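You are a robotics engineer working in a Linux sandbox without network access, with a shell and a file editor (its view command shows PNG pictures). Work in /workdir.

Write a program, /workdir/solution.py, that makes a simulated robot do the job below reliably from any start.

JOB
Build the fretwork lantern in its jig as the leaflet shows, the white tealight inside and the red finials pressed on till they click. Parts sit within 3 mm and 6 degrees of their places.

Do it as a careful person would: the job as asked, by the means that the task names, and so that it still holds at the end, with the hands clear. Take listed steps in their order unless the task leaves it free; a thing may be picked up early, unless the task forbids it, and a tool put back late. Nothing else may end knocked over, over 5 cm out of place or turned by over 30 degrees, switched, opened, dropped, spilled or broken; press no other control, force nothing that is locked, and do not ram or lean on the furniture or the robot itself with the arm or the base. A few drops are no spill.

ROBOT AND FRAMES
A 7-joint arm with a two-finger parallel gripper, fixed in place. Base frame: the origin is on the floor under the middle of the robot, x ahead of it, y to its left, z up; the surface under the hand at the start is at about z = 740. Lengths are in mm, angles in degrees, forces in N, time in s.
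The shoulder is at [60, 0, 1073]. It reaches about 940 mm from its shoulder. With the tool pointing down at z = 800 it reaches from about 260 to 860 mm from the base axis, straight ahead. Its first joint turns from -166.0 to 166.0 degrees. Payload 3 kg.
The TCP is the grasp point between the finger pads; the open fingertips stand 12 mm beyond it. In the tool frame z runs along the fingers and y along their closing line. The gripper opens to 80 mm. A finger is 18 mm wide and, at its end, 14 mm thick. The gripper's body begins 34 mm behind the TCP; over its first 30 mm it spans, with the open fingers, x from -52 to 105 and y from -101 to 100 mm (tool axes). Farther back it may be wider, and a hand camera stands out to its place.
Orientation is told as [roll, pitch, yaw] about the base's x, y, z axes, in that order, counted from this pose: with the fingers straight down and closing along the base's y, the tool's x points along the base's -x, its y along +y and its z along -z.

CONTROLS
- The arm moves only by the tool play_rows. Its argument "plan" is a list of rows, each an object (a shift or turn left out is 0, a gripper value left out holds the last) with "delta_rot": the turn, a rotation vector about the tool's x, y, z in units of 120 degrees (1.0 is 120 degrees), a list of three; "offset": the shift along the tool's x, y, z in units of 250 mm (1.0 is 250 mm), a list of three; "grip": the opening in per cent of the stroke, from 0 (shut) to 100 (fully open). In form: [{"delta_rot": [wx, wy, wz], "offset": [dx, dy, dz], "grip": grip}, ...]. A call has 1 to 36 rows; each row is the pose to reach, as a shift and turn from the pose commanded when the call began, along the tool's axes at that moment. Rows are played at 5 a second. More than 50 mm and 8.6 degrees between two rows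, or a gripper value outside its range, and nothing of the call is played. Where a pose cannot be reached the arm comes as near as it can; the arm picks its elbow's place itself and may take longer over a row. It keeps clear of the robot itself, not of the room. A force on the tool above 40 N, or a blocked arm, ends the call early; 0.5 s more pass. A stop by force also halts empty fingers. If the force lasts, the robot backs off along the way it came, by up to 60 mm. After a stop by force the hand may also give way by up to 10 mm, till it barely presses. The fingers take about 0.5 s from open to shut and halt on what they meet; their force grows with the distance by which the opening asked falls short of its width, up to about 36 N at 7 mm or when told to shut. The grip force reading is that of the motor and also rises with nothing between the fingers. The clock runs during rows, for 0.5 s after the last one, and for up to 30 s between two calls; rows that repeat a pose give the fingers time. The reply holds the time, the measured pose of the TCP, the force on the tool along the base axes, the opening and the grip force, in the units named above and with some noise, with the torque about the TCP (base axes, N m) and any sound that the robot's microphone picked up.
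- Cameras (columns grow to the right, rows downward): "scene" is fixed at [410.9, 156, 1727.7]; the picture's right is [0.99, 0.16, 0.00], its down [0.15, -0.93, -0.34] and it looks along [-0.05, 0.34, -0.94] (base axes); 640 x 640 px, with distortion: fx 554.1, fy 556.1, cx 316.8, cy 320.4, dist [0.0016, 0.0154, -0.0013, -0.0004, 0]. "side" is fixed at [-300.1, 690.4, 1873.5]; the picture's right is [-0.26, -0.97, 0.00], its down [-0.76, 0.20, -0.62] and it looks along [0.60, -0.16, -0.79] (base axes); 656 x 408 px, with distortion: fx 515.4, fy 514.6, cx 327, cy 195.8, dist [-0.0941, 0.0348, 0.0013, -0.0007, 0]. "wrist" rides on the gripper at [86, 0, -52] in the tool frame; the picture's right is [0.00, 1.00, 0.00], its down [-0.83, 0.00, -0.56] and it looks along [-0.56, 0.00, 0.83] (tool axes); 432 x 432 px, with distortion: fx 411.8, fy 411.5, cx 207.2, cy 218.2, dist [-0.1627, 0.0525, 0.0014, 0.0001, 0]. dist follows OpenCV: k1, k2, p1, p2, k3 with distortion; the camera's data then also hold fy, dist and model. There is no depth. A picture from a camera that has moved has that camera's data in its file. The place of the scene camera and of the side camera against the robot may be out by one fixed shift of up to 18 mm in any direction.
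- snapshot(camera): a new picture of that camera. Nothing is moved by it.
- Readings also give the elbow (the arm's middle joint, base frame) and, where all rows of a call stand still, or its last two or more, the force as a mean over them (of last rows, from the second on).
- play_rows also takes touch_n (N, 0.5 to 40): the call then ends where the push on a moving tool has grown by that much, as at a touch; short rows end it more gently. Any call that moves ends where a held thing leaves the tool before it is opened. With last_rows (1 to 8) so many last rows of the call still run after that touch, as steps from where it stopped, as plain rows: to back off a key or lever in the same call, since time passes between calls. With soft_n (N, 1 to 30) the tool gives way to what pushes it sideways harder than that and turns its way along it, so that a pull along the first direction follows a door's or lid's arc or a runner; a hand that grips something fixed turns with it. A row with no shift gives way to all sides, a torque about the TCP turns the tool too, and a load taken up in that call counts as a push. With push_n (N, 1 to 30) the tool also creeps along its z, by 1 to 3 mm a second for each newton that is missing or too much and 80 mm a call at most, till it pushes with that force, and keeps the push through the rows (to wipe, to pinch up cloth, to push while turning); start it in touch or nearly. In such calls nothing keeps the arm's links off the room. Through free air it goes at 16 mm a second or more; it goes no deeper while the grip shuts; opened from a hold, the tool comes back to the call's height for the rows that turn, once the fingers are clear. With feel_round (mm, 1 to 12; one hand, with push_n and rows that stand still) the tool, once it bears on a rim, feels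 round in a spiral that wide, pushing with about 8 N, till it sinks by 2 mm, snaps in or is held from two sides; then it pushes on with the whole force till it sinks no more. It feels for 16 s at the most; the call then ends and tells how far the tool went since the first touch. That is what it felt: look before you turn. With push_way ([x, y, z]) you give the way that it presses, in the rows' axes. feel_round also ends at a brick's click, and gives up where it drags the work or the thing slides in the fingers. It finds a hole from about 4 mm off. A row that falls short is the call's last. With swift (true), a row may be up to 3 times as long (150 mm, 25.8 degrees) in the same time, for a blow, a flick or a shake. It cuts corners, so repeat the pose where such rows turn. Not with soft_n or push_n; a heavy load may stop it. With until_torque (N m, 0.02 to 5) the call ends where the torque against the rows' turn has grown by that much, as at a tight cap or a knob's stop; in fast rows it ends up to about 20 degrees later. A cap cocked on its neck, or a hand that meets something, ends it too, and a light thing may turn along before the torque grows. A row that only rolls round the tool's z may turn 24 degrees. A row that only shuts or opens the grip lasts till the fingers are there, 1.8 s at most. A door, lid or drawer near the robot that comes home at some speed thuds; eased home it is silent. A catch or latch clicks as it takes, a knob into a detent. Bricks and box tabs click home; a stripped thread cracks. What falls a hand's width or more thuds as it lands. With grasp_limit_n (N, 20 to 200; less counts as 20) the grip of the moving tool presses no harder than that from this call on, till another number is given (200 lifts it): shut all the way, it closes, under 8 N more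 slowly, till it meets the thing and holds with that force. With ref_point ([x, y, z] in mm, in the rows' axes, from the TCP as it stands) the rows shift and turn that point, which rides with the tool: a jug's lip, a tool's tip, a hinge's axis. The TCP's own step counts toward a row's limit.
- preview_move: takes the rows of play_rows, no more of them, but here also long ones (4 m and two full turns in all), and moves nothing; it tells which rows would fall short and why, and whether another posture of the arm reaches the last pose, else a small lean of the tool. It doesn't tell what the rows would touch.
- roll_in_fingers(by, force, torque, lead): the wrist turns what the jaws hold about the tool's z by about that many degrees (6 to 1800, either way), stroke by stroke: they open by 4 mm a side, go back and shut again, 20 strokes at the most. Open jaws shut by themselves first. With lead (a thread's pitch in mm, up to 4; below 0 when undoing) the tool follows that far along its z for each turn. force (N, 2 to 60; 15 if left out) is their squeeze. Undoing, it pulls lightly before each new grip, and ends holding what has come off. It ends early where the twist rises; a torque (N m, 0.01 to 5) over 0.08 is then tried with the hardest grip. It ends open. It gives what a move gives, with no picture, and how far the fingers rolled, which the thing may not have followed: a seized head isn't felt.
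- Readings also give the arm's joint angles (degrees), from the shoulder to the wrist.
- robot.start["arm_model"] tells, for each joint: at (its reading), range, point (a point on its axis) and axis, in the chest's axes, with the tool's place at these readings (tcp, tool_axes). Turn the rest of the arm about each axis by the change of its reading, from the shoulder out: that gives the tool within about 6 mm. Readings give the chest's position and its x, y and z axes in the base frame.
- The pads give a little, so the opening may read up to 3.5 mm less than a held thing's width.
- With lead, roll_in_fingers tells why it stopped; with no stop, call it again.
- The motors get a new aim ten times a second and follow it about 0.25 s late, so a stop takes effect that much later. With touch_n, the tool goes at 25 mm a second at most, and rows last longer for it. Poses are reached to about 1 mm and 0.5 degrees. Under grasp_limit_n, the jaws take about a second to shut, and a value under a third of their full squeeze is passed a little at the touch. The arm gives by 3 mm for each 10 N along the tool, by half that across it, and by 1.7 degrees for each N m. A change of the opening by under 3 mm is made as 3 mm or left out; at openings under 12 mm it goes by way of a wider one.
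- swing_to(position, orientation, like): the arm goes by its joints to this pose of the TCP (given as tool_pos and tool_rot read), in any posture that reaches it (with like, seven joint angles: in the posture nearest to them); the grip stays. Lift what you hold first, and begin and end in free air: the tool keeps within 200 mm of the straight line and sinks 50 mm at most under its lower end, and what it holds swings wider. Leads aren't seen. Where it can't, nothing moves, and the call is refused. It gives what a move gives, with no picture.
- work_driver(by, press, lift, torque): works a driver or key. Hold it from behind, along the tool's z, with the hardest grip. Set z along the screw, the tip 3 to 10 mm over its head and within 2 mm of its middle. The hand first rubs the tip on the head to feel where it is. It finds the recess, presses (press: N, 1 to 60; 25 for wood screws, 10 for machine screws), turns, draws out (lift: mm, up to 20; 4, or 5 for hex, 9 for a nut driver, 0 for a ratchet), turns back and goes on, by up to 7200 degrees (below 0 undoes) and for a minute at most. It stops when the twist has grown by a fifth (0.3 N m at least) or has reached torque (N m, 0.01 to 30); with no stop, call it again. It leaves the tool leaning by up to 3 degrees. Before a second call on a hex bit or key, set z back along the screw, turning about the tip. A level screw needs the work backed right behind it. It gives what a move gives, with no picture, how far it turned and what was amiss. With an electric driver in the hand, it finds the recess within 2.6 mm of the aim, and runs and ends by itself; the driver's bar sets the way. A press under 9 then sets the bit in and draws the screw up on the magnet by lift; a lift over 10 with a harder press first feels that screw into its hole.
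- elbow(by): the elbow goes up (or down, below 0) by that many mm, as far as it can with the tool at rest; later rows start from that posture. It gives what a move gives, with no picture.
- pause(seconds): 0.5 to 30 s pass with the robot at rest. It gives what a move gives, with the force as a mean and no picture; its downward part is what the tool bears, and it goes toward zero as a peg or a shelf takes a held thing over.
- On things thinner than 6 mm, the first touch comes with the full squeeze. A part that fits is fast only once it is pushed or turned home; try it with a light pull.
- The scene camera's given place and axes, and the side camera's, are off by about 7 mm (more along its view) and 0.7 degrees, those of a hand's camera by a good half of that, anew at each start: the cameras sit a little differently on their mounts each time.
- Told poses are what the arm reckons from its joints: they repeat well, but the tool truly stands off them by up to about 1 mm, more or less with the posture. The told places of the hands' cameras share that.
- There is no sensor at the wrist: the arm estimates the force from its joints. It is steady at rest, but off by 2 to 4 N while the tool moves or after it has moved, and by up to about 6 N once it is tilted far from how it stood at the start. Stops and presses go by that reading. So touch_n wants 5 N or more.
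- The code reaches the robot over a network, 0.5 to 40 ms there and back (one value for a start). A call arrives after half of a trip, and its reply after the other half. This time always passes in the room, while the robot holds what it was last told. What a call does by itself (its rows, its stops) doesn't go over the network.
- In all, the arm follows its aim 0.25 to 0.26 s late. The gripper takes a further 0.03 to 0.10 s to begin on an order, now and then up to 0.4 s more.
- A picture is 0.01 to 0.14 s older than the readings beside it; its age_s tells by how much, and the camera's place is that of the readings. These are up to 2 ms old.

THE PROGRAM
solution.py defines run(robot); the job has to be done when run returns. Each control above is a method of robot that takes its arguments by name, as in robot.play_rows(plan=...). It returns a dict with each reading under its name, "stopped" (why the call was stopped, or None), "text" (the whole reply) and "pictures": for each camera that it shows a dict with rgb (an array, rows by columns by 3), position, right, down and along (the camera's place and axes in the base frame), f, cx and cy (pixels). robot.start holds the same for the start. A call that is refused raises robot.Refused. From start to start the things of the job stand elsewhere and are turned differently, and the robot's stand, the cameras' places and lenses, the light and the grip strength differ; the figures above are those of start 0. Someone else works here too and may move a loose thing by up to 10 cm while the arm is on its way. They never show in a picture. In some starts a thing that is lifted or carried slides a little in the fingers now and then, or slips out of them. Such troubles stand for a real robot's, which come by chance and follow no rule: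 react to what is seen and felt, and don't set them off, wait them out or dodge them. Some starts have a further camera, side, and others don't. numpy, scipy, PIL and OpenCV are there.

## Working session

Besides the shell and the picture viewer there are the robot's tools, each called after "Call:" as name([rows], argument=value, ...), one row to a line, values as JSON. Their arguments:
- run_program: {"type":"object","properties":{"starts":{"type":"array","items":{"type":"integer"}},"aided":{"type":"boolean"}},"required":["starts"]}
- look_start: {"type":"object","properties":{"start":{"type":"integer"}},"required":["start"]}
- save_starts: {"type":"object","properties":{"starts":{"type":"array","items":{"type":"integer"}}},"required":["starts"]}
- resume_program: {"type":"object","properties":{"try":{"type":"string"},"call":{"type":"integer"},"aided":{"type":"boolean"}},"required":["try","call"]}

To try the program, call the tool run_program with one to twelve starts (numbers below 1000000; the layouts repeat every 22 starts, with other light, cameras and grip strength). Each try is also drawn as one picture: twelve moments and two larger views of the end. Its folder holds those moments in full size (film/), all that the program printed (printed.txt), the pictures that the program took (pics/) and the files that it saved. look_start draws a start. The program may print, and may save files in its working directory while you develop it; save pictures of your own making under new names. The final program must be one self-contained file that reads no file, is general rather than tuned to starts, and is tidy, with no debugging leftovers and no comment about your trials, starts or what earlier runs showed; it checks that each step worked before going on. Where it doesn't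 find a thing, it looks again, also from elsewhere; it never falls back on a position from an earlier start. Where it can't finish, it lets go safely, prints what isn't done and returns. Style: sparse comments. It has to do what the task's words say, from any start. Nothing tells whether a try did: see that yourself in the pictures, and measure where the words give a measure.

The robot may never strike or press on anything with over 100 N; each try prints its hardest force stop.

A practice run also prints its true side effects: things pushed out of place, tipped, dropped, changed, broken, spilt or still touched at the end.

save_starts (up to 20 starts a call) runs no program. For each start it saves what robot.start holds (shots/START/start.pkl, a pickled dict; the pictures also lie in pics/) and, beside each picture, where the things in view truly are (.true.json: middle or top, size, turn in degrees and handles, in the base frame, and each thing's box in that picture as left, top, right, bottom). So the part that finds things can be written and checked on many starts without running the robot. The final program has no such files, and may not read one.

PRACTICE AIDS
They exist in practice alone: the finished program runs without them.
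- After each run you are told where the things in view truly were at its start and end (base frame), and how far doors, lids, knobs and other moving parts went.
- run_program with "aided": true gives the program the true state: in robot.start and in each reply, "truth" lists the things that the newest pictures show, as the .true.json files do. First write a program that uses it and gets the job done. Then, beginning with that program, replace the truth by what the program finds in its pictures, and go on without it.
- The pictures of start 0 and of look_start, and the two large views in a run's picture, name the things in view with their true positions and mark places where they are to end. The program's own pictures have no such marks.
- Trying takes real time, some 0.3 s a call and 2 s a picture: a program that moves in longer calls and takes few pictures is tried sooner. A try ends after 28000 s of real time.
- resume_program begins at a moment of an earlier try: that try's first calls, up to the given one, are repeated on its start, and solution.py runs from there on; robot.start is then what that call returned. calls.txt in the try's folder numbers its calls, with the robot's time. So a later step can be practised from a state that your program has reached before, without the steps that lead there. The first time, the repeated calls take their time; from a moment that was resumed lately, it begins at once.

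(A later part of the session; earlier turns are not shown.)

Call:
run_program(starts=[80,81,82,83,84,85,86,87,88,89,90,91], aided=false)

```text
start 80: the program ran to its end; ended at 618 s after 439 calls; force stops 0; side effects: none; picture: runs/033_start80/film.png
truly, at the start (base frame, mm): white tealight middle [654.0, -201.0, 748.0], turned 60.0 degrees; lantern roof middle [510.0, -214.0, 755.0], turned 60.0 degrees; grooved post middle [581.0, 160.0, 815.0], turned -90.0 degrees; fretwork panel middle [581.0, 280.0, 794.0], turned -90.0 degrees; grooved post middle [637.0, 160.0, 815.0], turned 0.0 degrees; fretwork panel middle [637.0, 280.0, 794.0], turned -90.0 degrees; grooved post middle [693.0, 160.0, 815.0], turned 0.0 degrees; fretwork panel middle [693.0, 280.0, 794.0], turned -90.0 degrees; grooved post middle [749.0, 160.0, 815.0], turned -90.0 degrees; fretwork panel middle [749.0, 280.0, 794.0], turned -90.0 degrees; red finial middle [811.0, -414.0, 750.0], turned 155.0 degrees; red finial middle [891.0, -135.0, 750.0], turned -96.0 degrees; red finial middle [533.0, 64.0, 750.0], turned -172.0 degrees; red finial middle [820.0, -298.0, 750.0], turned 112.0 degrees
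truly, at the end (base frame, mm): white tealight middle [664.0, -10.0, 763.0], turned 69.0 degrees; lantern roof middle [665.0, -10.0, 877.0], turned 90.0 degrees; grooved post middle [617.0, 38.0, 815.0], turned -90.0 degrees; fretwork panel middle [665.0, 38.0, 812.0], turned 180.0 degrees; grooved post middle [713.0, 38.0, 814.0], turned -180.0 degrees; fretwork panel middle [616.0, -11.0, 812.0], turned -90.0 degrees; grooved post middle [617.0, -58.0, 814.0], turned 0.0 degrees; fretwork panel middle [712.0, -10.0, 812.0], turned -90.0 degrees; grooved post middle [713.0, -58.0, 814.0], turned 91.0 degrees; fretwork panel middle [665.0, -59.0, 812.0], turned -180.0 degrees; red finial middle [713.0, 38.0, 885.0], turned 89.0 degrees; red finial middle [713.0, -58.0, 885.0], turned -75.0 degrees; red finial middle [617.0, -58.0, 885.0], turned -155.0 degrees; red finial middle [617.0, 38.0, 885.0], turned 107.0 degrees

start 81: the program ran to its end; ended at 593 s after 429 calls; force stops 0; side effects: none; picture: runs/033_start81/film.png
truly, at the start (base frame, mm): white tealight middle [682.0, -179.0, 748.0], turned 43.0 degrees; lantern roof middle [483.0, -147.0, 755.0], turned 171.0 degrees; grooved post middle [581.0, 160.0, 815.0], turned -90.0 degrees; fretwork panel middle [581.0, 280.0, 794.0], turned -90.0 degrees; grooved post middle [637.0, 160.0, 815.0], turned 0.0 degrees; fretwork panel middle [637.0, 280.0, 794.0], turned -90.0 degrees; grooved post middle [693.0, 160.0, 815.0], turned 0.0 degrees; fretwork panel middle [693.0, 280.0, 794.0], turned -90.0 degrees; grooved post middle [749.0, 160.0, 815.0], turned -90.0 degrees; fretwork panel middle [749.0, 280.0, 794.0], turned -90.0 degrees; red finial middle [810.0,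 221.0, 750.0], turned -119.0 degrees; red finial middle [803.0, -188.0, 750.0], turned 99.0 degrees; red finial middle [649.0, -317.0, 750.0], turned 28.0 degrees; red finial middle [577.0, -251.0, 750.0], turned -111.0 degrees
truly, at the end (base frame, mm): white tealight middle [665.0, -10.0, 763.0], turned 61.0 degrees; lantern roof middle [665.0, -10.0, 877.0], turned -180.0 degrees; grooved post middle [617.0, 38.0, 815.0], turned -90.0 degrees; fretwork panel middle [665.0, 38.0, 812.0], turned 180.0 degrees; grooved post middle [713.0, 38.0, 814.0], turned 180.0 degrees; fretwork panel middle [617.0, -10.0, 812.0], turned -90.0 degrees; grooved post middle [617.0, -58.0, 814.0], turned 1.0 degrees; fretwork panel middle [712.0, -10.0, 812.0], turned -90.0 degrees; grooved post middle [713.0, -58.0, 814.0], turned 91.0 degrees; fretwork panel middle [666.0, -58.0, 812.0], turned -180.0 degrees; red finial middle [617.0, 38.0, 885.0], turned 89.0 degrees; red finial middle [713.0, 38.0, 885.0], turned 122.0 degrees; red finial middle [713.0, -58.0, 885.0], turned -92.0 degrees; red finial middle [617.0, -58.0, 885.0], turned -89.0 degrees

start 82: the program ran to its end; ended at 618 s after 454 calls; force stops 0; side effects: none; picture: runs/033_start82/film.png
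truly, at the start (base frame, mm): white tealight middle [536.0, 8.0, 748.0], turned 157.0 degrees; lantern roof middle [573.0, -121.0, 755.0], turned 22.0 degrees; grooved post middle [581.0, 260.0, 815.0], turned -90.0 degrees; fretwork panel middle [581.0, 380.0, 794.0], turned -90.0 degrees; grooved post middle [637.0, 260.0, 815.0], turned 0.0 degrees; fretwork panel middle [637.0, 380.0, 794.0], turned -90.0 degrees; grooved post middle [693.0, 260.0, 815.0], turned 0.0 degrees; fretwork panel middle [693.0, 380.0, 794.0], turned -90.0 degrees; grooved post middle [749.0, 260.0, 815.0], turned -90.0 degrees; fretwork panel middle [749.0, 380.0, 794.0], turned -90.0 degrees; red finial middle [777.0, -240.0, 750.0], turned 73.0 degrees; red finial middle [802.0, 80.0, 750.0], turned 168.0 degrees; red finial middle [692.0, -38.0, 750.0], turned 135.0 degrees; red finial middle [739.0, -37.0, 750.0], turned 123.0 degrees; lantern base middle [665.0, 90.0, 751.0], turned -90.0 degrees
truly, at the end (base frame, mm): white tealight middle [665.0, 90.0, 763.0], turned 165.0 degrees; lantern roof middle [665.0, 90.0, 877.0], turned 0.0 degrees; grooved post middle [617.0, 138.0, 815.0], turned -90.0 degrees; fretwork panel middle [665.0, 139.0, 812.0], turned 180.0 degrees; grooved post middle [713.0, 138.0, 814.0], turned -180.0 degrees; fretwork panel middle [617.0, 90.0, 812.0], turned -90.0 degrees; grooved post middle [617.0, 42.0, 814.0], turned 0.0 degrees; fretwork panel middle [713.0, 90.0, 812.0], turned -90.0 degrees; grooved post middle [713.0, 42.0, 814.0], turned 90.0 degrees; fretwork panel middle [665.0, 42.0, 812.0], turned -180.0 degrees; red finial middle [713.0, 42.0, 885.0], turned -61.0 degrees; red finial middle [617.0, 42.0, 885.0], turned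 -120.0 degrees; red finial middle [713.0, 138.0, 885.0], turned 151.0 degrees; red finial middle [617.0, 138.0, 885.0], turned 138.0 degrees

start 83: the program ran to its end; ended at 642 s after 469 calls; force stops 0; side effects: none; picture: runs/033_start83/film.png
truly, at the start (base frame, mm): white tealight middle [631.0, -303.0, 748.0], turned -126.0 degrees; lantern roof middle [473.0, -32.0, 755.0], turned -163.0 degrees; grooved post middle [581.0, 210.0, 815.0], turned -90.0 degrees; fretwork panel middle [581.0, 330.0, 794.0], turned -90.0 degrees; grooved post middle [637.0, 210.0, 815.0], turned 0.0 degrees; fretwork panel middle [637.0, 330.0, 794.0], turned -90.0 degrees; grooved post middle [693.0, 210.0, 815.0], turned 0.0 degrees; fretwork panel middle [693.0, 330.0, 794.0], turned -90.0 degrees; grooved post middle [749.0, 210.0, 815.0], turned -90.0 degrees; fretwork panel middle [749.0, 330.0, 794.0], turned -90.0 degrees; red finial middle [653.0, -123.0, 750.0], turned 36.0 degrees; red finial middle [794.0, -12.0, 750.0], turned 38.0 degrees; red finial middle [789.0, -163.0, 750.0], turned 76.0 degrees; red finial middle [877.0, -279.0, 750.0], turned -34.0 degrees; lantern base middle [665.0, 40.0, 751.0], turned -90.0 degrees
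truly, at the end (base frame, mm): white tealight middle [665.0, 40.0, 763.0], turned -86.0 degrees; lantern roof middle [665.0, 40.0, 877.0], turned -180.0 degrees; grooved post middle [617.0, 88.0, 815.0], turned -90.0 degrees; fretwork panel middle [665.0, 88.0, 812.0], turned 180.0 degrees; grooved post middle [713.0, 88.0, 814.0], turned 180.0 degrees; fretwork panel middle [617.0, 40.0, 812.0], turned -90.0 degrees; grooved post middle [617.0, -8.0, 814.0], turned 0.0 degrees; fretwork panel middle [713.0, 39.0, 812.0], turned -90.0 degrees; grooved post middle [713.0, -8.0, 815.0], turned 90.0 degrees; fretwork panel middle [665.0, -8.0, 812.0], turned 180.0 degrees; red finial middle [713.0, 88.0, 885.0], turned 117.0 degrees; red finial middle [617.0, -8.0, 885.0], turned -58.0 degrees; red finial middle [617.0, 88.0, 885.0], turned 137.0 degrees; red finial middle [713.0, -8.0, 885.0], turned -108.0 degrees

start 84: the program ran to its end; ended at 681 s after 476 calls; force stops 0; side effects: none; picture: runs/033_start84/film.png
truly, at the start (base frame, mm): white tealight middle [798.0, -177.0, 748.0], turned 65.0 degrees; lantern roof middle [412.0, -222.0, 755.0], turned -176.0 degrees; grooved post middle [581.0, 110.0, 815.0], turned -90.0 degrees; fretwork panel middle [581.0, 230.0, 794.0], turned -90.0 degrees; grooved post middle [637.0, 110.0, 815.0], turned 0.0 degrees; fretwork panel middle [637.0, 230.0, 794.0], turned -90.0 degrees; grooved post middle [693.0, 110.0, 815.0], turned 0.0 degrees; fretwork panel middle [693.0, 230.0, 794.0], turned -90.0 degrees; grooved post middle [749.0, 110.0, 815.0], turned -90.0 degrees; fretwork panel middle [749.0, 230.0, 794.0], turned -90.0 degrees; red finial middle [797.0, -454.0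, 750.0], turned -17.0 degrees; red finial middle [648.0, -353.0, 750.0], turned -58.0 degrees; red finial middle [636.0, -222.0, 750.0], turned -108.0 degrees; red finial middle [723.0, -424.0, 750.0], turned -146.0 degrees
truly, at the end (base frame, mm): white tealight middle [665.0, -59.0, 763.0], turned 76.0 degrees; lantern roof middle [665.0, -60.0, 877.0], turned 180.0 degrees; grooved post middle [617.0, -12.0, 815.0], turned -90.0 degrees; fretwork panel middle [666.0, -11.0, 812.0], turned -180.0 degrees; grooved post middle [713.0, -11.0, 814.0], turned 180.0 degrees; fretwork panel middle [617.0, -60.0, 812.0], turned -90.0 degrees; grooved post middle [617.0, -108.0, 814.0], turned 0.0 degrees; fretwork panel middle [713.0, -60.0, 812.0], turned -90.0 degrees; grooved post middle [713.0, -107.0, 815.0], turned 90.0 degrees; fretwork panel middle [666.0, -107.0, 812.0], turned -180.0 degrees; red finial middle [617.0, -12.0, 885.0], turned -92.0 degrees; red finial middle [617.0, -108.0, 885.0], turned -92.0 degrees; red finial middle [713.0, -11.0, 885.0], turned 88.0 degrees; red finial middle [713.0, -107.0, 885.0], turned -77.0 degrees

start 85: the program ran to its end; ended at 1177 s after 715 calls; force stops 0; side effects: none; picture: runs/033_start85/film.png
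truly, at the start (base frame, mm): white tealight middle [697.0, 468.0, 748.0], turned -148.0 degrees; lantern roof middle [396.0, 355.0, 755.0], turned 93.0 degrees; grooved post middle [298.0, 595.0, 815.0], turned -45.0 degrees; fretwork panel middle [213.0, 680.0, 794.0], turned -45.0 degrees; grooved post middle [337.0, 634.0, 815.0], turned 45.0 degrees; fretwork panel middle [252.0, 719.0, 794.0], turned -45.0 degrees; grooved post middle [377.0, 674.0, 815.0], turned 45.0 degrees; fretwork panel middle [292.0, 759.0, 794.0], turned -45.0 degrees; grooved post middle [416.0, 713.0, 815.0], turned -45.0 degrees; fretwork panel middle [332.0, 798.0, 794.0], turned -45.0 degrees; red finial middle [605.0, 484.0, 750.0], turned 174.0 degrees; red finial middle [488.0, 699.0, 750.0], turned 10.0 degrees; red finial middle [587.0, 577.0, 750.0], turned 93.0 degrees; red finial middle [586.0, 266.0, 750.0], turned -124.0 degrees
truly, at the end (base frame, mm): white tealight middle [478.0, 534.0, 763.0], turned -116.0 degrees; lantern roof middle [478.0, 534.0, 877.0], turned 135.0 degrees; grooved post middle [410.0, 534.0, 814.0], turned -45.0 degrees; fretwork panel middle [445.0, 568.0, 812.0], turned -135.0 degrees; grooved post middle [478.0, 602.0, 815.0], turned -135.0 degrees; fretwork panel middle [444.0, 500.0, 812.0], turned -45.0 degrees; grooved post middle [478.0, 466.0, 815.0], turned 44.0 degrees; fretwork panel middle [512.0, 568.0, 812.0], turned -45.0 degrees; grooved post middle [546.0, 533.0, 814.0], turned 135.0 degrees; fretwork panel middle [512.0, 500.0, 812.0], turned 45.0 degrees; red finial middle [478.0, 602.0, 885.0], turned -108.0 degrees; red finial middle [558.0, 639.0, 750.0], turned 73.0 degrees; red finial middle [478.0, 466.0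, 885.0], turned -118.0 degrees; red finial middle [546.0, 533.0, 885.0], turned -47.0 degrees
Stopped: no finial can be taken. Not done: the finials.

start 86: the program ran to its end; ended at 620 s after 442 calls; force stops 0; side effects: none; picture: runs/033_start86/film.png
truly, at the start (base frame, mm): white tealight middle [858.0, 358.0, 748.0], turned 159.0 degrees; lantern roof middle [601.0, 216.0, 755.0], turned -148.0 degrees; grooved post middle [368.0, 524.0, 815.0], turned -45.0 degrees; fretwork panel middle [284.0, 609.0, 794.0], turned -45.0 degrees; grooved post middle [408.0, 564.0, 815.0], turned 45.0 degrees; fretwork panel middle [323.0, 648.0, 794.0], turned -45.0 degrees; grooved post middle [448.0, 603.0, 815.0], turned 45.0 degrees; fretwork panel middle [363.0, 688.0, 794.0], turned -45.0 degrees; grooved post middle [487.0, 643.0, 815.0], turned -45.0 degrees; fretwork panel middle [402.0, 728.0, 794.0], turned -45.0 degrees; red finial middle [412.0, 343.0, 750.0], turned 51.0 degrees; red finial middle [688.0, 469.0, 750.0], turned 145.0 degrees; red finial middle [673.0, 367.0, 750.0], turned -58.0 degrees; red finial middle [485.0, 353.0, 750.0], turned 32.0 degrees; lantern base middle [548.0, 463.0, 751.0], turned -45.0 degrees
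truly, at the end (base frame, mm): white tealight middle [549.0, 464.0, 763.0], turned -48.0 degrees; lantern roof middle [548.0, 463.0, 877.0], turned -135.0 degrees; grooved post middle [481.0, 464.0, 815.0], turned -45.0 degrees; fretwork panel middle [515.0, 498.0, 812.0], turned -135.0 degrees; grooved post middle [549.0, 531.0, 814.0], turned -135.0 degrees; fretwork panel middle [514.0, 429.0, 812.0], turned -45.0 degrees; grooved post middle [548.0, 395.0, 814.0], turned 45.0 degrees; fretwork panel middle [582.0, 497.0, 812.0], turned -45.0 degrees; grooved post middle [616.0, 463.0, 815.0], turned 134.0 degrees; fretwork panel middle [582.0, 430.0, 812.0], turned -135.0 degrees; red finial middle [481.0, 464.0, 885.0], turned 164.0 degrees; red finial middle [549.0, 531.0, 885.0], turned 165.0 degrees; red finial middle [548.0, 395.0, 885.0], turned -32.0 degrees; red finial middle [616.0, 463.0, 885.0], turned -63.0 degrees

start 87: the program ran to its end; ended at 621 s after 458 calls; force stops 0; side effects: none; picture: runs/033_start87/film.png
truly, at the start (base frame, mm): white tealight middle [284.0, -530.0, 748.0], turned 150.0 degrees; lantern roof middle [332.0, -683.0, 755.0], turned -124.0 degrees; grooved post middle [489.0, -333.0, 815.0], turned -135.0 degrees; fretwork panel middle [573.0, -248.0, 794.0], turned -135.0 degrees; grooved post middle [528.0, -373.0, 815.0], turned -45.0 degrees; fretwork panel middle [613.0, -288.0, 794.0], turned -135.0 degrees; grooved post middle [568.0, -412.0, 815.0], turned -45.0 degrees; fretwork panel middle [653.0, -327.0, 794.0], turned -135.0 degrees; grooved post middle [607.0, -452.0, 815.0], turned -135.0 degrees; fretwork panel middle [692.0, -367.0, 794.0], turned -135.0 degrees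; red finial middle [133.0, -769.0, 750.0], turned 18.0 degrees; red finial middle [222.0, -638.0, 750.0], turned 12.0 degrees; red finial middle [182.0, -524.0, 750.0], turned 138.0 degrees; red finial middle [250.0, -811.0, 750.0], turned 56.0 degrees; lantern base middle [428.0, -513.0, 751.0], turned -135.0 degrees; leaflet middle [662.0, -637.0, 873.0], turned -138.0 degrees
truly, at the end (base frame, mm): white tealight middle [428.0, -512.0, 763.0], turned 171.0 degrees; lantern roof middle [428.0, -513.0, 877.0], turned -135.0 degrees; grooved post middle [428.0, -445.0, 815.0], turned -135.0 degrees; fretwork panel middle [462.0, -479.0, 812.0], turned 135.0 degrees; grooved post middle [496.0, -512.0, 814.0], turned 135.0 degrees; fretwork panel middle [393.0, -478.0, 812.0], turned -135.0 degrees; grooved post middle [360.0, -513.0, 814.0], turned -44.0 degrees; fretwork panel middle [462.0, -547.0, 812.0], turned -135.0 degrees; grooved post middle [428.0, -581.0, 814.0], turned 45.0 degrees; fretwork panel middle [395.0, -547.0, 812.0], turned 135.0 degrees; red finial middle [428.0, -580.0, 885.0], turned -132.0 degrees; red finial middle [428.0, -445.0, 885.0], turned 80.0 degrees; red finial middle [496.0, -512.0, 885.0], turned 168.0 degrees; red finial middle [360.0, -513.0, 885.0], turned -157.0 degrees

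start 88: the program ran to its end; ended at 794 s after 564 calls; force stops 0; side effects: none; picture: runs/033_start88/film.png
truly, at the start (base frame, mm): white tealight middle [694.0, 299.0, 748.0], turned 72.0 degrees; lantern roof middle [386.0, 349.0, 755.0], turned -155.0 degrees; grooved post middle [298.0, 595.0, 815.0], turned -45.0 degrees; fretwork panel middle [213.0, 680.0, 794.0], turned -45.0 degrees; grooved post middle [337.0, 634.0, 815.0], turned 45.0 degrees; fretwork panel middle [252.0, 719.0, 794.0], turned -45.0 degrees; grooved post middle [377.0, 674.0, 815.0], turned 45.0 degrees; fretwork panel middle [292.0, 759.0, 794.0], turned -45.0 degrees; grooved post middle [416.0, 713.0, 815.0], turned -45.0 degrees; fretwork panel middle [332.0, 798.0, 794.0], turned -45.0 degrees; red finial middle [506.0, 663.0, 750.0], turned -91.0 degrees; red finial middle [727.0, 419.0, 750.0], turned -39.0 degrees; red finial middle [694.0, 491.0, 750.0], turned 142.0 degrees; red finial middle [746.0, 456.0, 750.0], turned 116.0 degrees
truly, at the end (base frame, mm): white tealight middle [477.0, 533.0, 763.0], turned 88.0 degrees; lantern roof middle [477.0, 534.0, 877.0], turned -135.0 degrees; grooved post middle [410.0, 534.0, 815.0], turned -44.0 degrees; fretwork panel middle [444.0, 568.0, 812.0], turned -135.0 degrees; grooved post middle [477.0, 602.0, 814.0], turned -135.0 degrees; fretwork panel middle [443.0, 500.0, 812.0], turned -45.0 degrees; grooved post middle [477.0, 466.0, 814.0], turned 44.0 degrees; fretwork panel middle [512.0, 568.0, 812.0], turned -45.0 degrees; grooved post middle [545.0, 534.0, 815.0], turned 135.0 degrees; fretwork panel middle [511.0, 500.0, 812.0], turned 45.0 degrees; red finial middle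 [477.0, 466.0, 885.0], turned -14.0 degrees; red finial middle [477.0, 602.0, 885.0], turned -164.0 degrees; red finial middle [545.0, 534.0, 885.0], turned -67.0 degrees; red finial middle [410.0, 534.0, 885.0], turned -158.0 degrees

start 89: the program ran to its end; ended at 1005 s after 679 calls; force stops 0; side effects: none; picture: runs/033_start89/film.png
truly, at the start (base frame, mm): white tealight middle [808.0, -306.0, 748.0], turned 159.0 degrees; lantern roof middle [690.0, -169.0, 755.0], turned -110.0 degrees; grooved post middle [581.0, 210.0, 815.0], turned -90.0 degrees; fretwork panel middle [581.0, 330.0, 794.0], turned -90.0 degrees; grooved post middle [637.0, 210.0, 815.0], turned 0.0 degrees; fretwork panel middle [637.0, 330.0, 794.0], turned -90.0 degrees; grooved post middle [693.0, 210.0, 815.0], turned 0.0 degrees; fretwork panel middle [693.0, 330.0, 794.0], turned -90.0 degrees; grooved post middle [749.0, 210.0, 815.0], turned -90.0 degrees; fretwork panel middle [749.0, 330.0, 794.0], turned -90.0 degrees; red finial middle [524.0, 137.0, 750.0], turned -105.0 degrees; red finial middle [475.0, 81.0, 750.0], turned 159.0 degrees; red finial middle [442.0, -27.0, 750.0], turned 1.0 degrees; red finial middle [527.0, -159.0, 750.0], turned 42.0 degrees; lantern base middle [665.0, 40.0, 751.0], turned -90.0 degrees
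truly, at the end (base frame, mm): white tealight middle [664.0, 40.0, 763.0], turned -169.0 degrees; lantern roof middle [665.0, 40.0, 877.0], turned 180.0 degrees; grooved post middle [617.0, 88.0, 815.0], turned -90.0 degrees; fretwork panel middle [665.0, 88.0, 812.0], turned -180.0 degrees; grooved post middle [713.0, 88.0, 814.0], turned 180.0 degrees; fretwork panel middle [617.0, 40.0, 812.0], turned -90.0 degrees; grooved post middle [617.0, -8.0, 814.0], turned 1.0 degrees; fretwork panel middle [713.0, 40.0, 812.0], turned -90.0 degrees; grooved post middle [713.0, -8.0, 814.0], turned 90.0 degrees; fretwork panel middle [665.0, -8.0, 812.0], turned -180.0 degrees; red finial middle [617.0, 88.0, 885.0], turned 101.0 degrees; red finial middle [713.0, 88.0, 885.0], turned -97.0 degrees; red finial middle [617.0, -8.0, 885.0], turned -118.0 degrees; red finial middle [713.0, -8.0, 885.0], turned -87.0 degrees

start 90: the program ran to its end; ended at 625 s after 461 calls; force stops 0; side effects: none; picture: runs/033_start90/film.png
truly, at the start (base frame, mm): white tealight middle [711.0, -270.0, 748.0], turned 115.0 degrees; lantern roof middle [517.0, -303.0, 755.0], turned 109.0 degrees; grooved post middle [581.0, 60.0, 815.0], turned -90.0 degrees; fretwork panel middle [581.0, 180.0, 794.0], turned -90.0 degrees; grooved post middle [637.0, 60.0, 815.0], turned 0.0 degrees; fretwork panel middle [637.0, 180.0, 794.0], turned -90.0 degrees; grooved post middle [693.0, 60.0, 815.0], turned 0.0 degrees; fretwork panel middle [693.0, 180.0, 794.0], turned -90.0 degrees; grooved post middle [749.0, 60.0, 815.0], turned -90.0 degrees; fretwork panel middle [749.0, 180.0, 794.0], turned -90.0 degrees; red finial middle [558.0, -35.0, 750.0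], turned -146.0 degrees; red finial middle [760.0, -366.0, 750.0], turned 37.0 degrees; red finial middle [569.0, -442.0, 750.0], turned 141.0 degrees; red finial middle [744.0, -429.0, 750.0], turned -165.0 degrees
truly, at the end (base frame, mm): white tealight middle [665.0, -110.0, 763.0], turned 117.0 degrees; lantern roof middle [665.0, -110.0, 877.0], turned 90.0 degrees; grooved post middle [617.0, -62.0, 814.0], turned -90.0 degrees; fretwork panel middle [666.0, -62.0, 812.0], turned 180.0 degrees; grooved post middle [713.0, -62.0, 814.0], turned -180.0 degrees; fretwork panel middle [617.0, -110.0, 812.0], turned -90.0 degrees; grooved post middle [618.0, -158.0, 814.0], turned 0.0 degrees; fretwork panel middle [713.0, -110.0, 812.0], turned -90.0 degrees; grooved post middle [714.0, -158.0, 814.0], turned 91.0 degrees; fretwork panel middle [666.0, -158.0, 812.0], turned -180.0 degrees; red finial middle [618.0, -158.0, 885.0], turned -168.0 degrees; red finial middle [713.0, -62.0, 885.0], turned 119.0 degrees; red finial middle [714.0, -158.0, 885.0], turned -90.0 degrees; red finial middle [617.0, -62.0, 885.0], turned -162.0 degrees

start 91: the program ran to its end; ended at 626 s after 462 calls; force stops 1, the hardest at 49 N; side effects: none; picture: runs/033_start91/film.png
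truly, at the start (base frame, mm): white tealight middle [867.0, -153.0, 748.0], turned -66.0 degrees; lantern roof middle [678.0, -156.0, 755.0], turned -176.0 degrees; grooved post middle [581.0, 260.0, 815.0], turned -90.0 degrees; fretwork panel middle [581.0, 380.0, 794.0], turned -90.0 degrees; grooved post middle [637.0, 260.0, 815.0], turned 0.0 degrees; fretwork panel middle [637.0, 380.0, 794.0], turned -90.0 degrees; grooved post middle [693.0, 260.0, 815.0], turned 0.0 degrees; fretwork panel middle [693.0, 380.0, 794.0], turned -90.0 degrees; grooved post middle [749.0, 260.0, 815.0], turned -90.0 degrees; fretwork panel middle [749.0, 380.0, 794.0], turned -90.0 degrees; red finial middle [787.0, -228.0, 750.0], turned 71.0 degrees; red finial middle [522.0, 11.0, 750.0], turned -43.0 degrees; red finial middle [837.0, -256.0, 750.0], turned -172.0 degrees; red finial middle [645.0, -11.0, 750.0], turned -148.0 degrees
truly, at the end (base frame, mm): white tealight middle [665.0, 90.0, 763.0], turned -41.0 degrees; lantern roof middle [665.0, 90.0, 877.0], turned -180.0 degrees; grooved post middle [617.0, 138.0, 814.0], turned -90.0 degrees; fretwork panel middle [666.0, 138.0, 812.0], turned 180.0 degrees; grooved post middle [713.0, 138.0, 814.0], turned -179.0 degrees; fretwork panel middle [617.0, 90.0, 812.0], turned -90.0 degrees; grooved post middle [617.0, 42.0, 814.0], turned 0.0 degrees; fretwork panel middle [713.0, 90.0, 812.0], turned -90.0 degrees; grooved post middle [713.0, 42.0, 814.0], turned 90.0 degrees; fretwork panel middle [666.0, 42.0, 812.0], turned -180.0 degrees; red finial middle [713.0, 42.0, 885.0], turned -54.0 degrees; red finial middle [617.0, 138.0, 885.0], turned 103.0 degrees; red finial middle [713.0, 138.0, 885.0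], turned 109.0 degrees; red finial middle [617.0, 42.0, 885.0], turned -130.0 degrees
```

View /workdir/runs/033_start85/film.png

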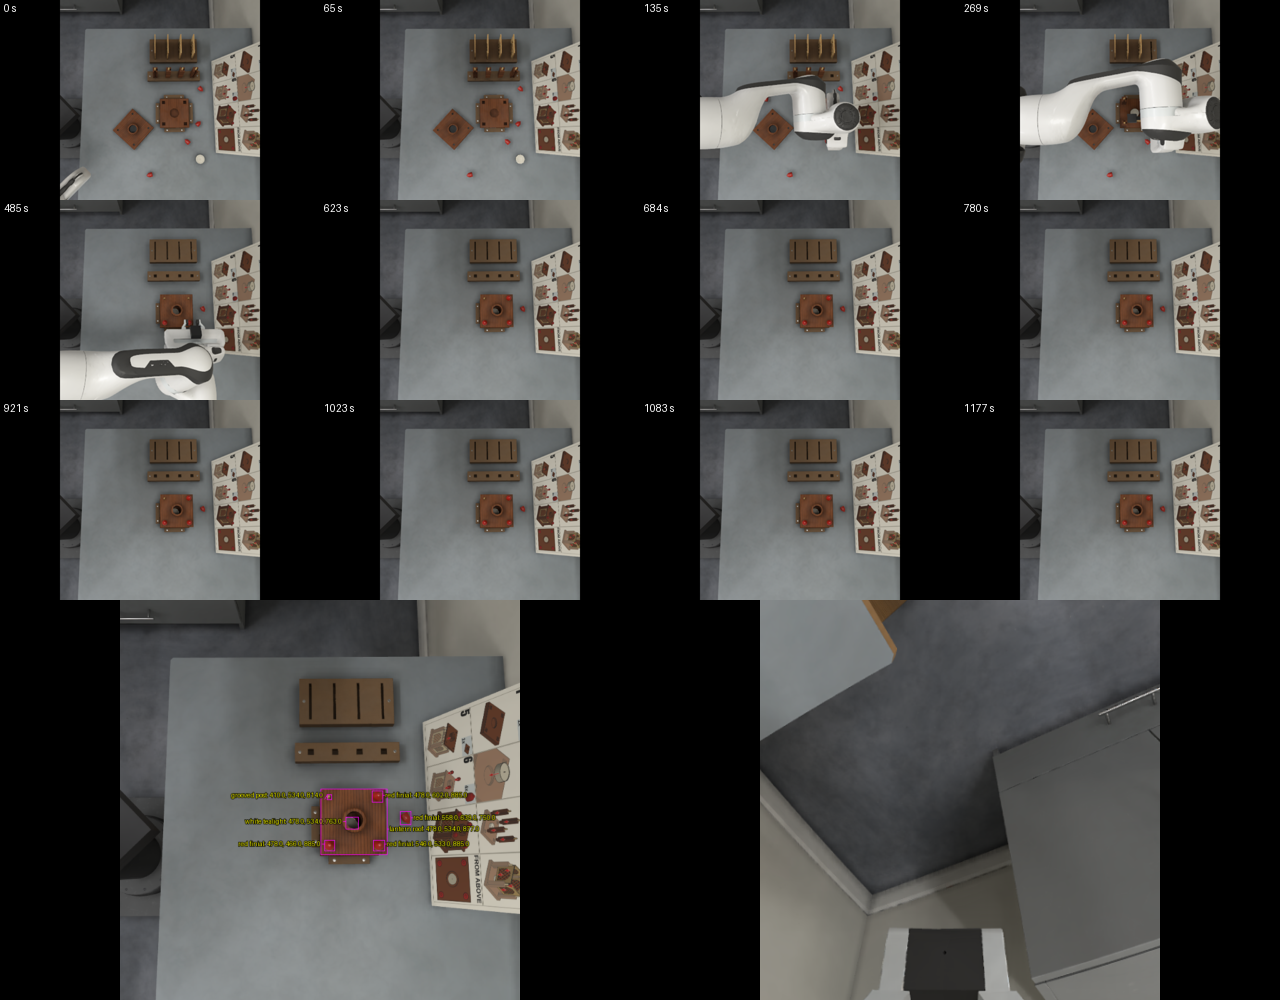

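```bash
cd /workdir && cp solution.py final_v2.py && cp -r src src_v6 && ls runs/033_start85 runs/033_start85/pics | head -120 | tr '\n' ' '; echo; head -5 runs/033_start85/calls.txt; grep -n -i "force\|stop" runs/033_start91/calls.txt | head -20; cat w/durs.py
```

```text
runs/033_start85: calls.txt film film.png pics printed.txt solution.py  runs/033_start85/pics: 000_scene.json 000_scene.png 000_side.json 000_side.png 000_wrist.json 000_wrist.png 006_scene.json 006_scene.png 011_wrist.json 011_wrist.png 016_wrist.json 016_wrist.png 021_wrist.json 021_wrist.png 025_wrist.json 025_wrist.png 032_wrist.json 032_wrist.png 036_wrist.json 036_wrist.png 041_wrist.json 041_wrist.png 047_wrist.json 047_wrist.png 052_wrist.json 052_wrist.png 055_wrist.json 055_wrist.png 059_wrist.json 059_wrist.png 062_wrist.json 062_wrist.png 066_scene.json 066_scene.png 072_wrist.json 072_wrist.png 082_wrist.json 082_wrist.png 090_wrist.json 090_wrist.png 095_wrist.json 095_wrist.png 121_wrist.json 121_wrist.png 138_wrist.json 138_wrist.png 144_wrist.json 144_wrist.png 150_scene.json 150_scene.png 154_wrist.json 154_wrist.png 177_wrist.json 177_wrist.png 182_wrist.json 182_wrist.png 199_wrist.json 199_wrist.png 203_wrist.json 203_wrist.png 219_wrist.json 219_wrist.png 223_wrist.json 223_wrist.png 249_wrist.json 249_wrist.png 253_wrist.json 253_wrist.png 273_wrist.json 273_wrist.png 278_wrist.json 278_wrist.png 296_wrist.json 296_wrist.png 301_wrist.json 301_wrist.png 320_wrist.json 320_wrist.png 323_scene.json 323_scene.png 327_wrist.json 327_wrist.png 347_wrist.json 347_wrist.png 350_scene.json 350_scene.png 354_wrist.json 354_wrist.png 364_wrist.json 364_wrist.png 378_wrist.json 378_wrist.png 384_wrist.json 384_wrist.png 395_wrist.json 395_wrist.png 411_wrist.json 411_wrist.png 415_wrist.json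 415_wrist.png 438_wrist.json 438_wrist.png 447_wrist.json 447_wrist.png 462_wrist.json 462_wrist.png 465_scene.json 465_scene.png 468_wrist.json 468_wrist.png 471_wrist.json 
1 0.8 s play_rows
2 2.8 s swing_to
3 5.0 s swing_to
4 5.9 s play_rows
5 5.9 s snapshot
import sys,re
t0=0; out=[]
for l in open(f'/workdir/runs/{sys.argv[1]}/calls.txt'):
    m=re.match(r'(\d+) ([\d.]+) s (\w+)',l)
    if not m: continue
    n,t,k=int(m[1]),float(m[2]),m[3]
    if int(sys.argv[2])<=n<=int(sys.argv[3]): out.append((f'\n{n}:LOOK' if k=='snapshot' else ('w' if k=='swing_to' else '')+f'{t-t0:.1f}'))
    t0=t
print(' '.join(out))
```

```bash
cd /workdir && python3 - <<'E'
import cv2,glob,numpy as np
fs=['006','066','150','323','350']
ims=[]
for f in fs:
    im=cv2.imread(f'runs/033_start85/pics/{f}_scene.png')[100:560,160:600]
    cv2.putText(im,f,(5,20),0,0.7,(0,255,255),2); ims.append(im)
ims.append(np.zeros_like(ims[0]))
cv2.imwrite('w/m.png',np.vstack([np.hstack(ims[:3]),np.hstack(ims[3:])]))
ims=[]
for f in ['072','082','090','095','121','138','144','154']:
    im=cv2.resize(cv2.imread(f'runs/033_start85/pics/{f}_wrist.png'),(324,324))
    cv2.putText(im,f,(5,20),0,0.7,(0,255,255),2); ims.append(im)
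cv2.imwrite('w/m2.png',np.vstack([np.hstack(ims[:4]),np.hstack(ims[4:])]))
E
python3 w/durs.py 033_start85 60 180; cat runs/033_start91/printed.txt; grep -v "play_rows$\|snapshot$\|swing_to$" runs/033_start91/calls.txt | head
```

```text
60:LOOK 1.1 3.1 1.6 1.1 0.7 w1.7 0.9 
68:LOOK 0.7 1.9 1.5 0.7 1.1 1.4 
75:LOOK w2.8 0.9 0.9 
79:LOOK 1.7 3.1 0.7 0.8 0.7 1.1 1.2 1.0 w1.9 w1.9 1.1 0.7 1.5 1.7 0.9 1.3 2.2 w2.1 w2.0 0.9 1.1 
101:LOOK 1.1 3.1 1.1 1.1 w4.5 1.0 0.7 1.9 1.5 0.9 1.1 1.5 1.4 
115:LOOK 2.0 w2.0 2.1 0.9 
120:LOOK 1.4 1.3 0.9 w2.5 0.9 
126:LOOK w3.9 0.9 1.2 
130:LOOK 0.9 3.1 0.8 0.7 0.7 0.7 1.1 1.1 w1.7 0.9 0.8 1.9 0.7 0.7 0.7 1.5 0.9 1.1 1.1 1.3 
151:LOOK w3.8 1.7 1.7 
155:LOOK 1.0 3.1 0.7 1.1 1.1 w5.2 0.9 0.7 1.9 1.6 0.9 1.1 0.9 1.3 
170:LOOK w3.0 0.9 0.9 
174:LOOK 1.0 3.1 1.1 1.1 w1.1 0.9
```

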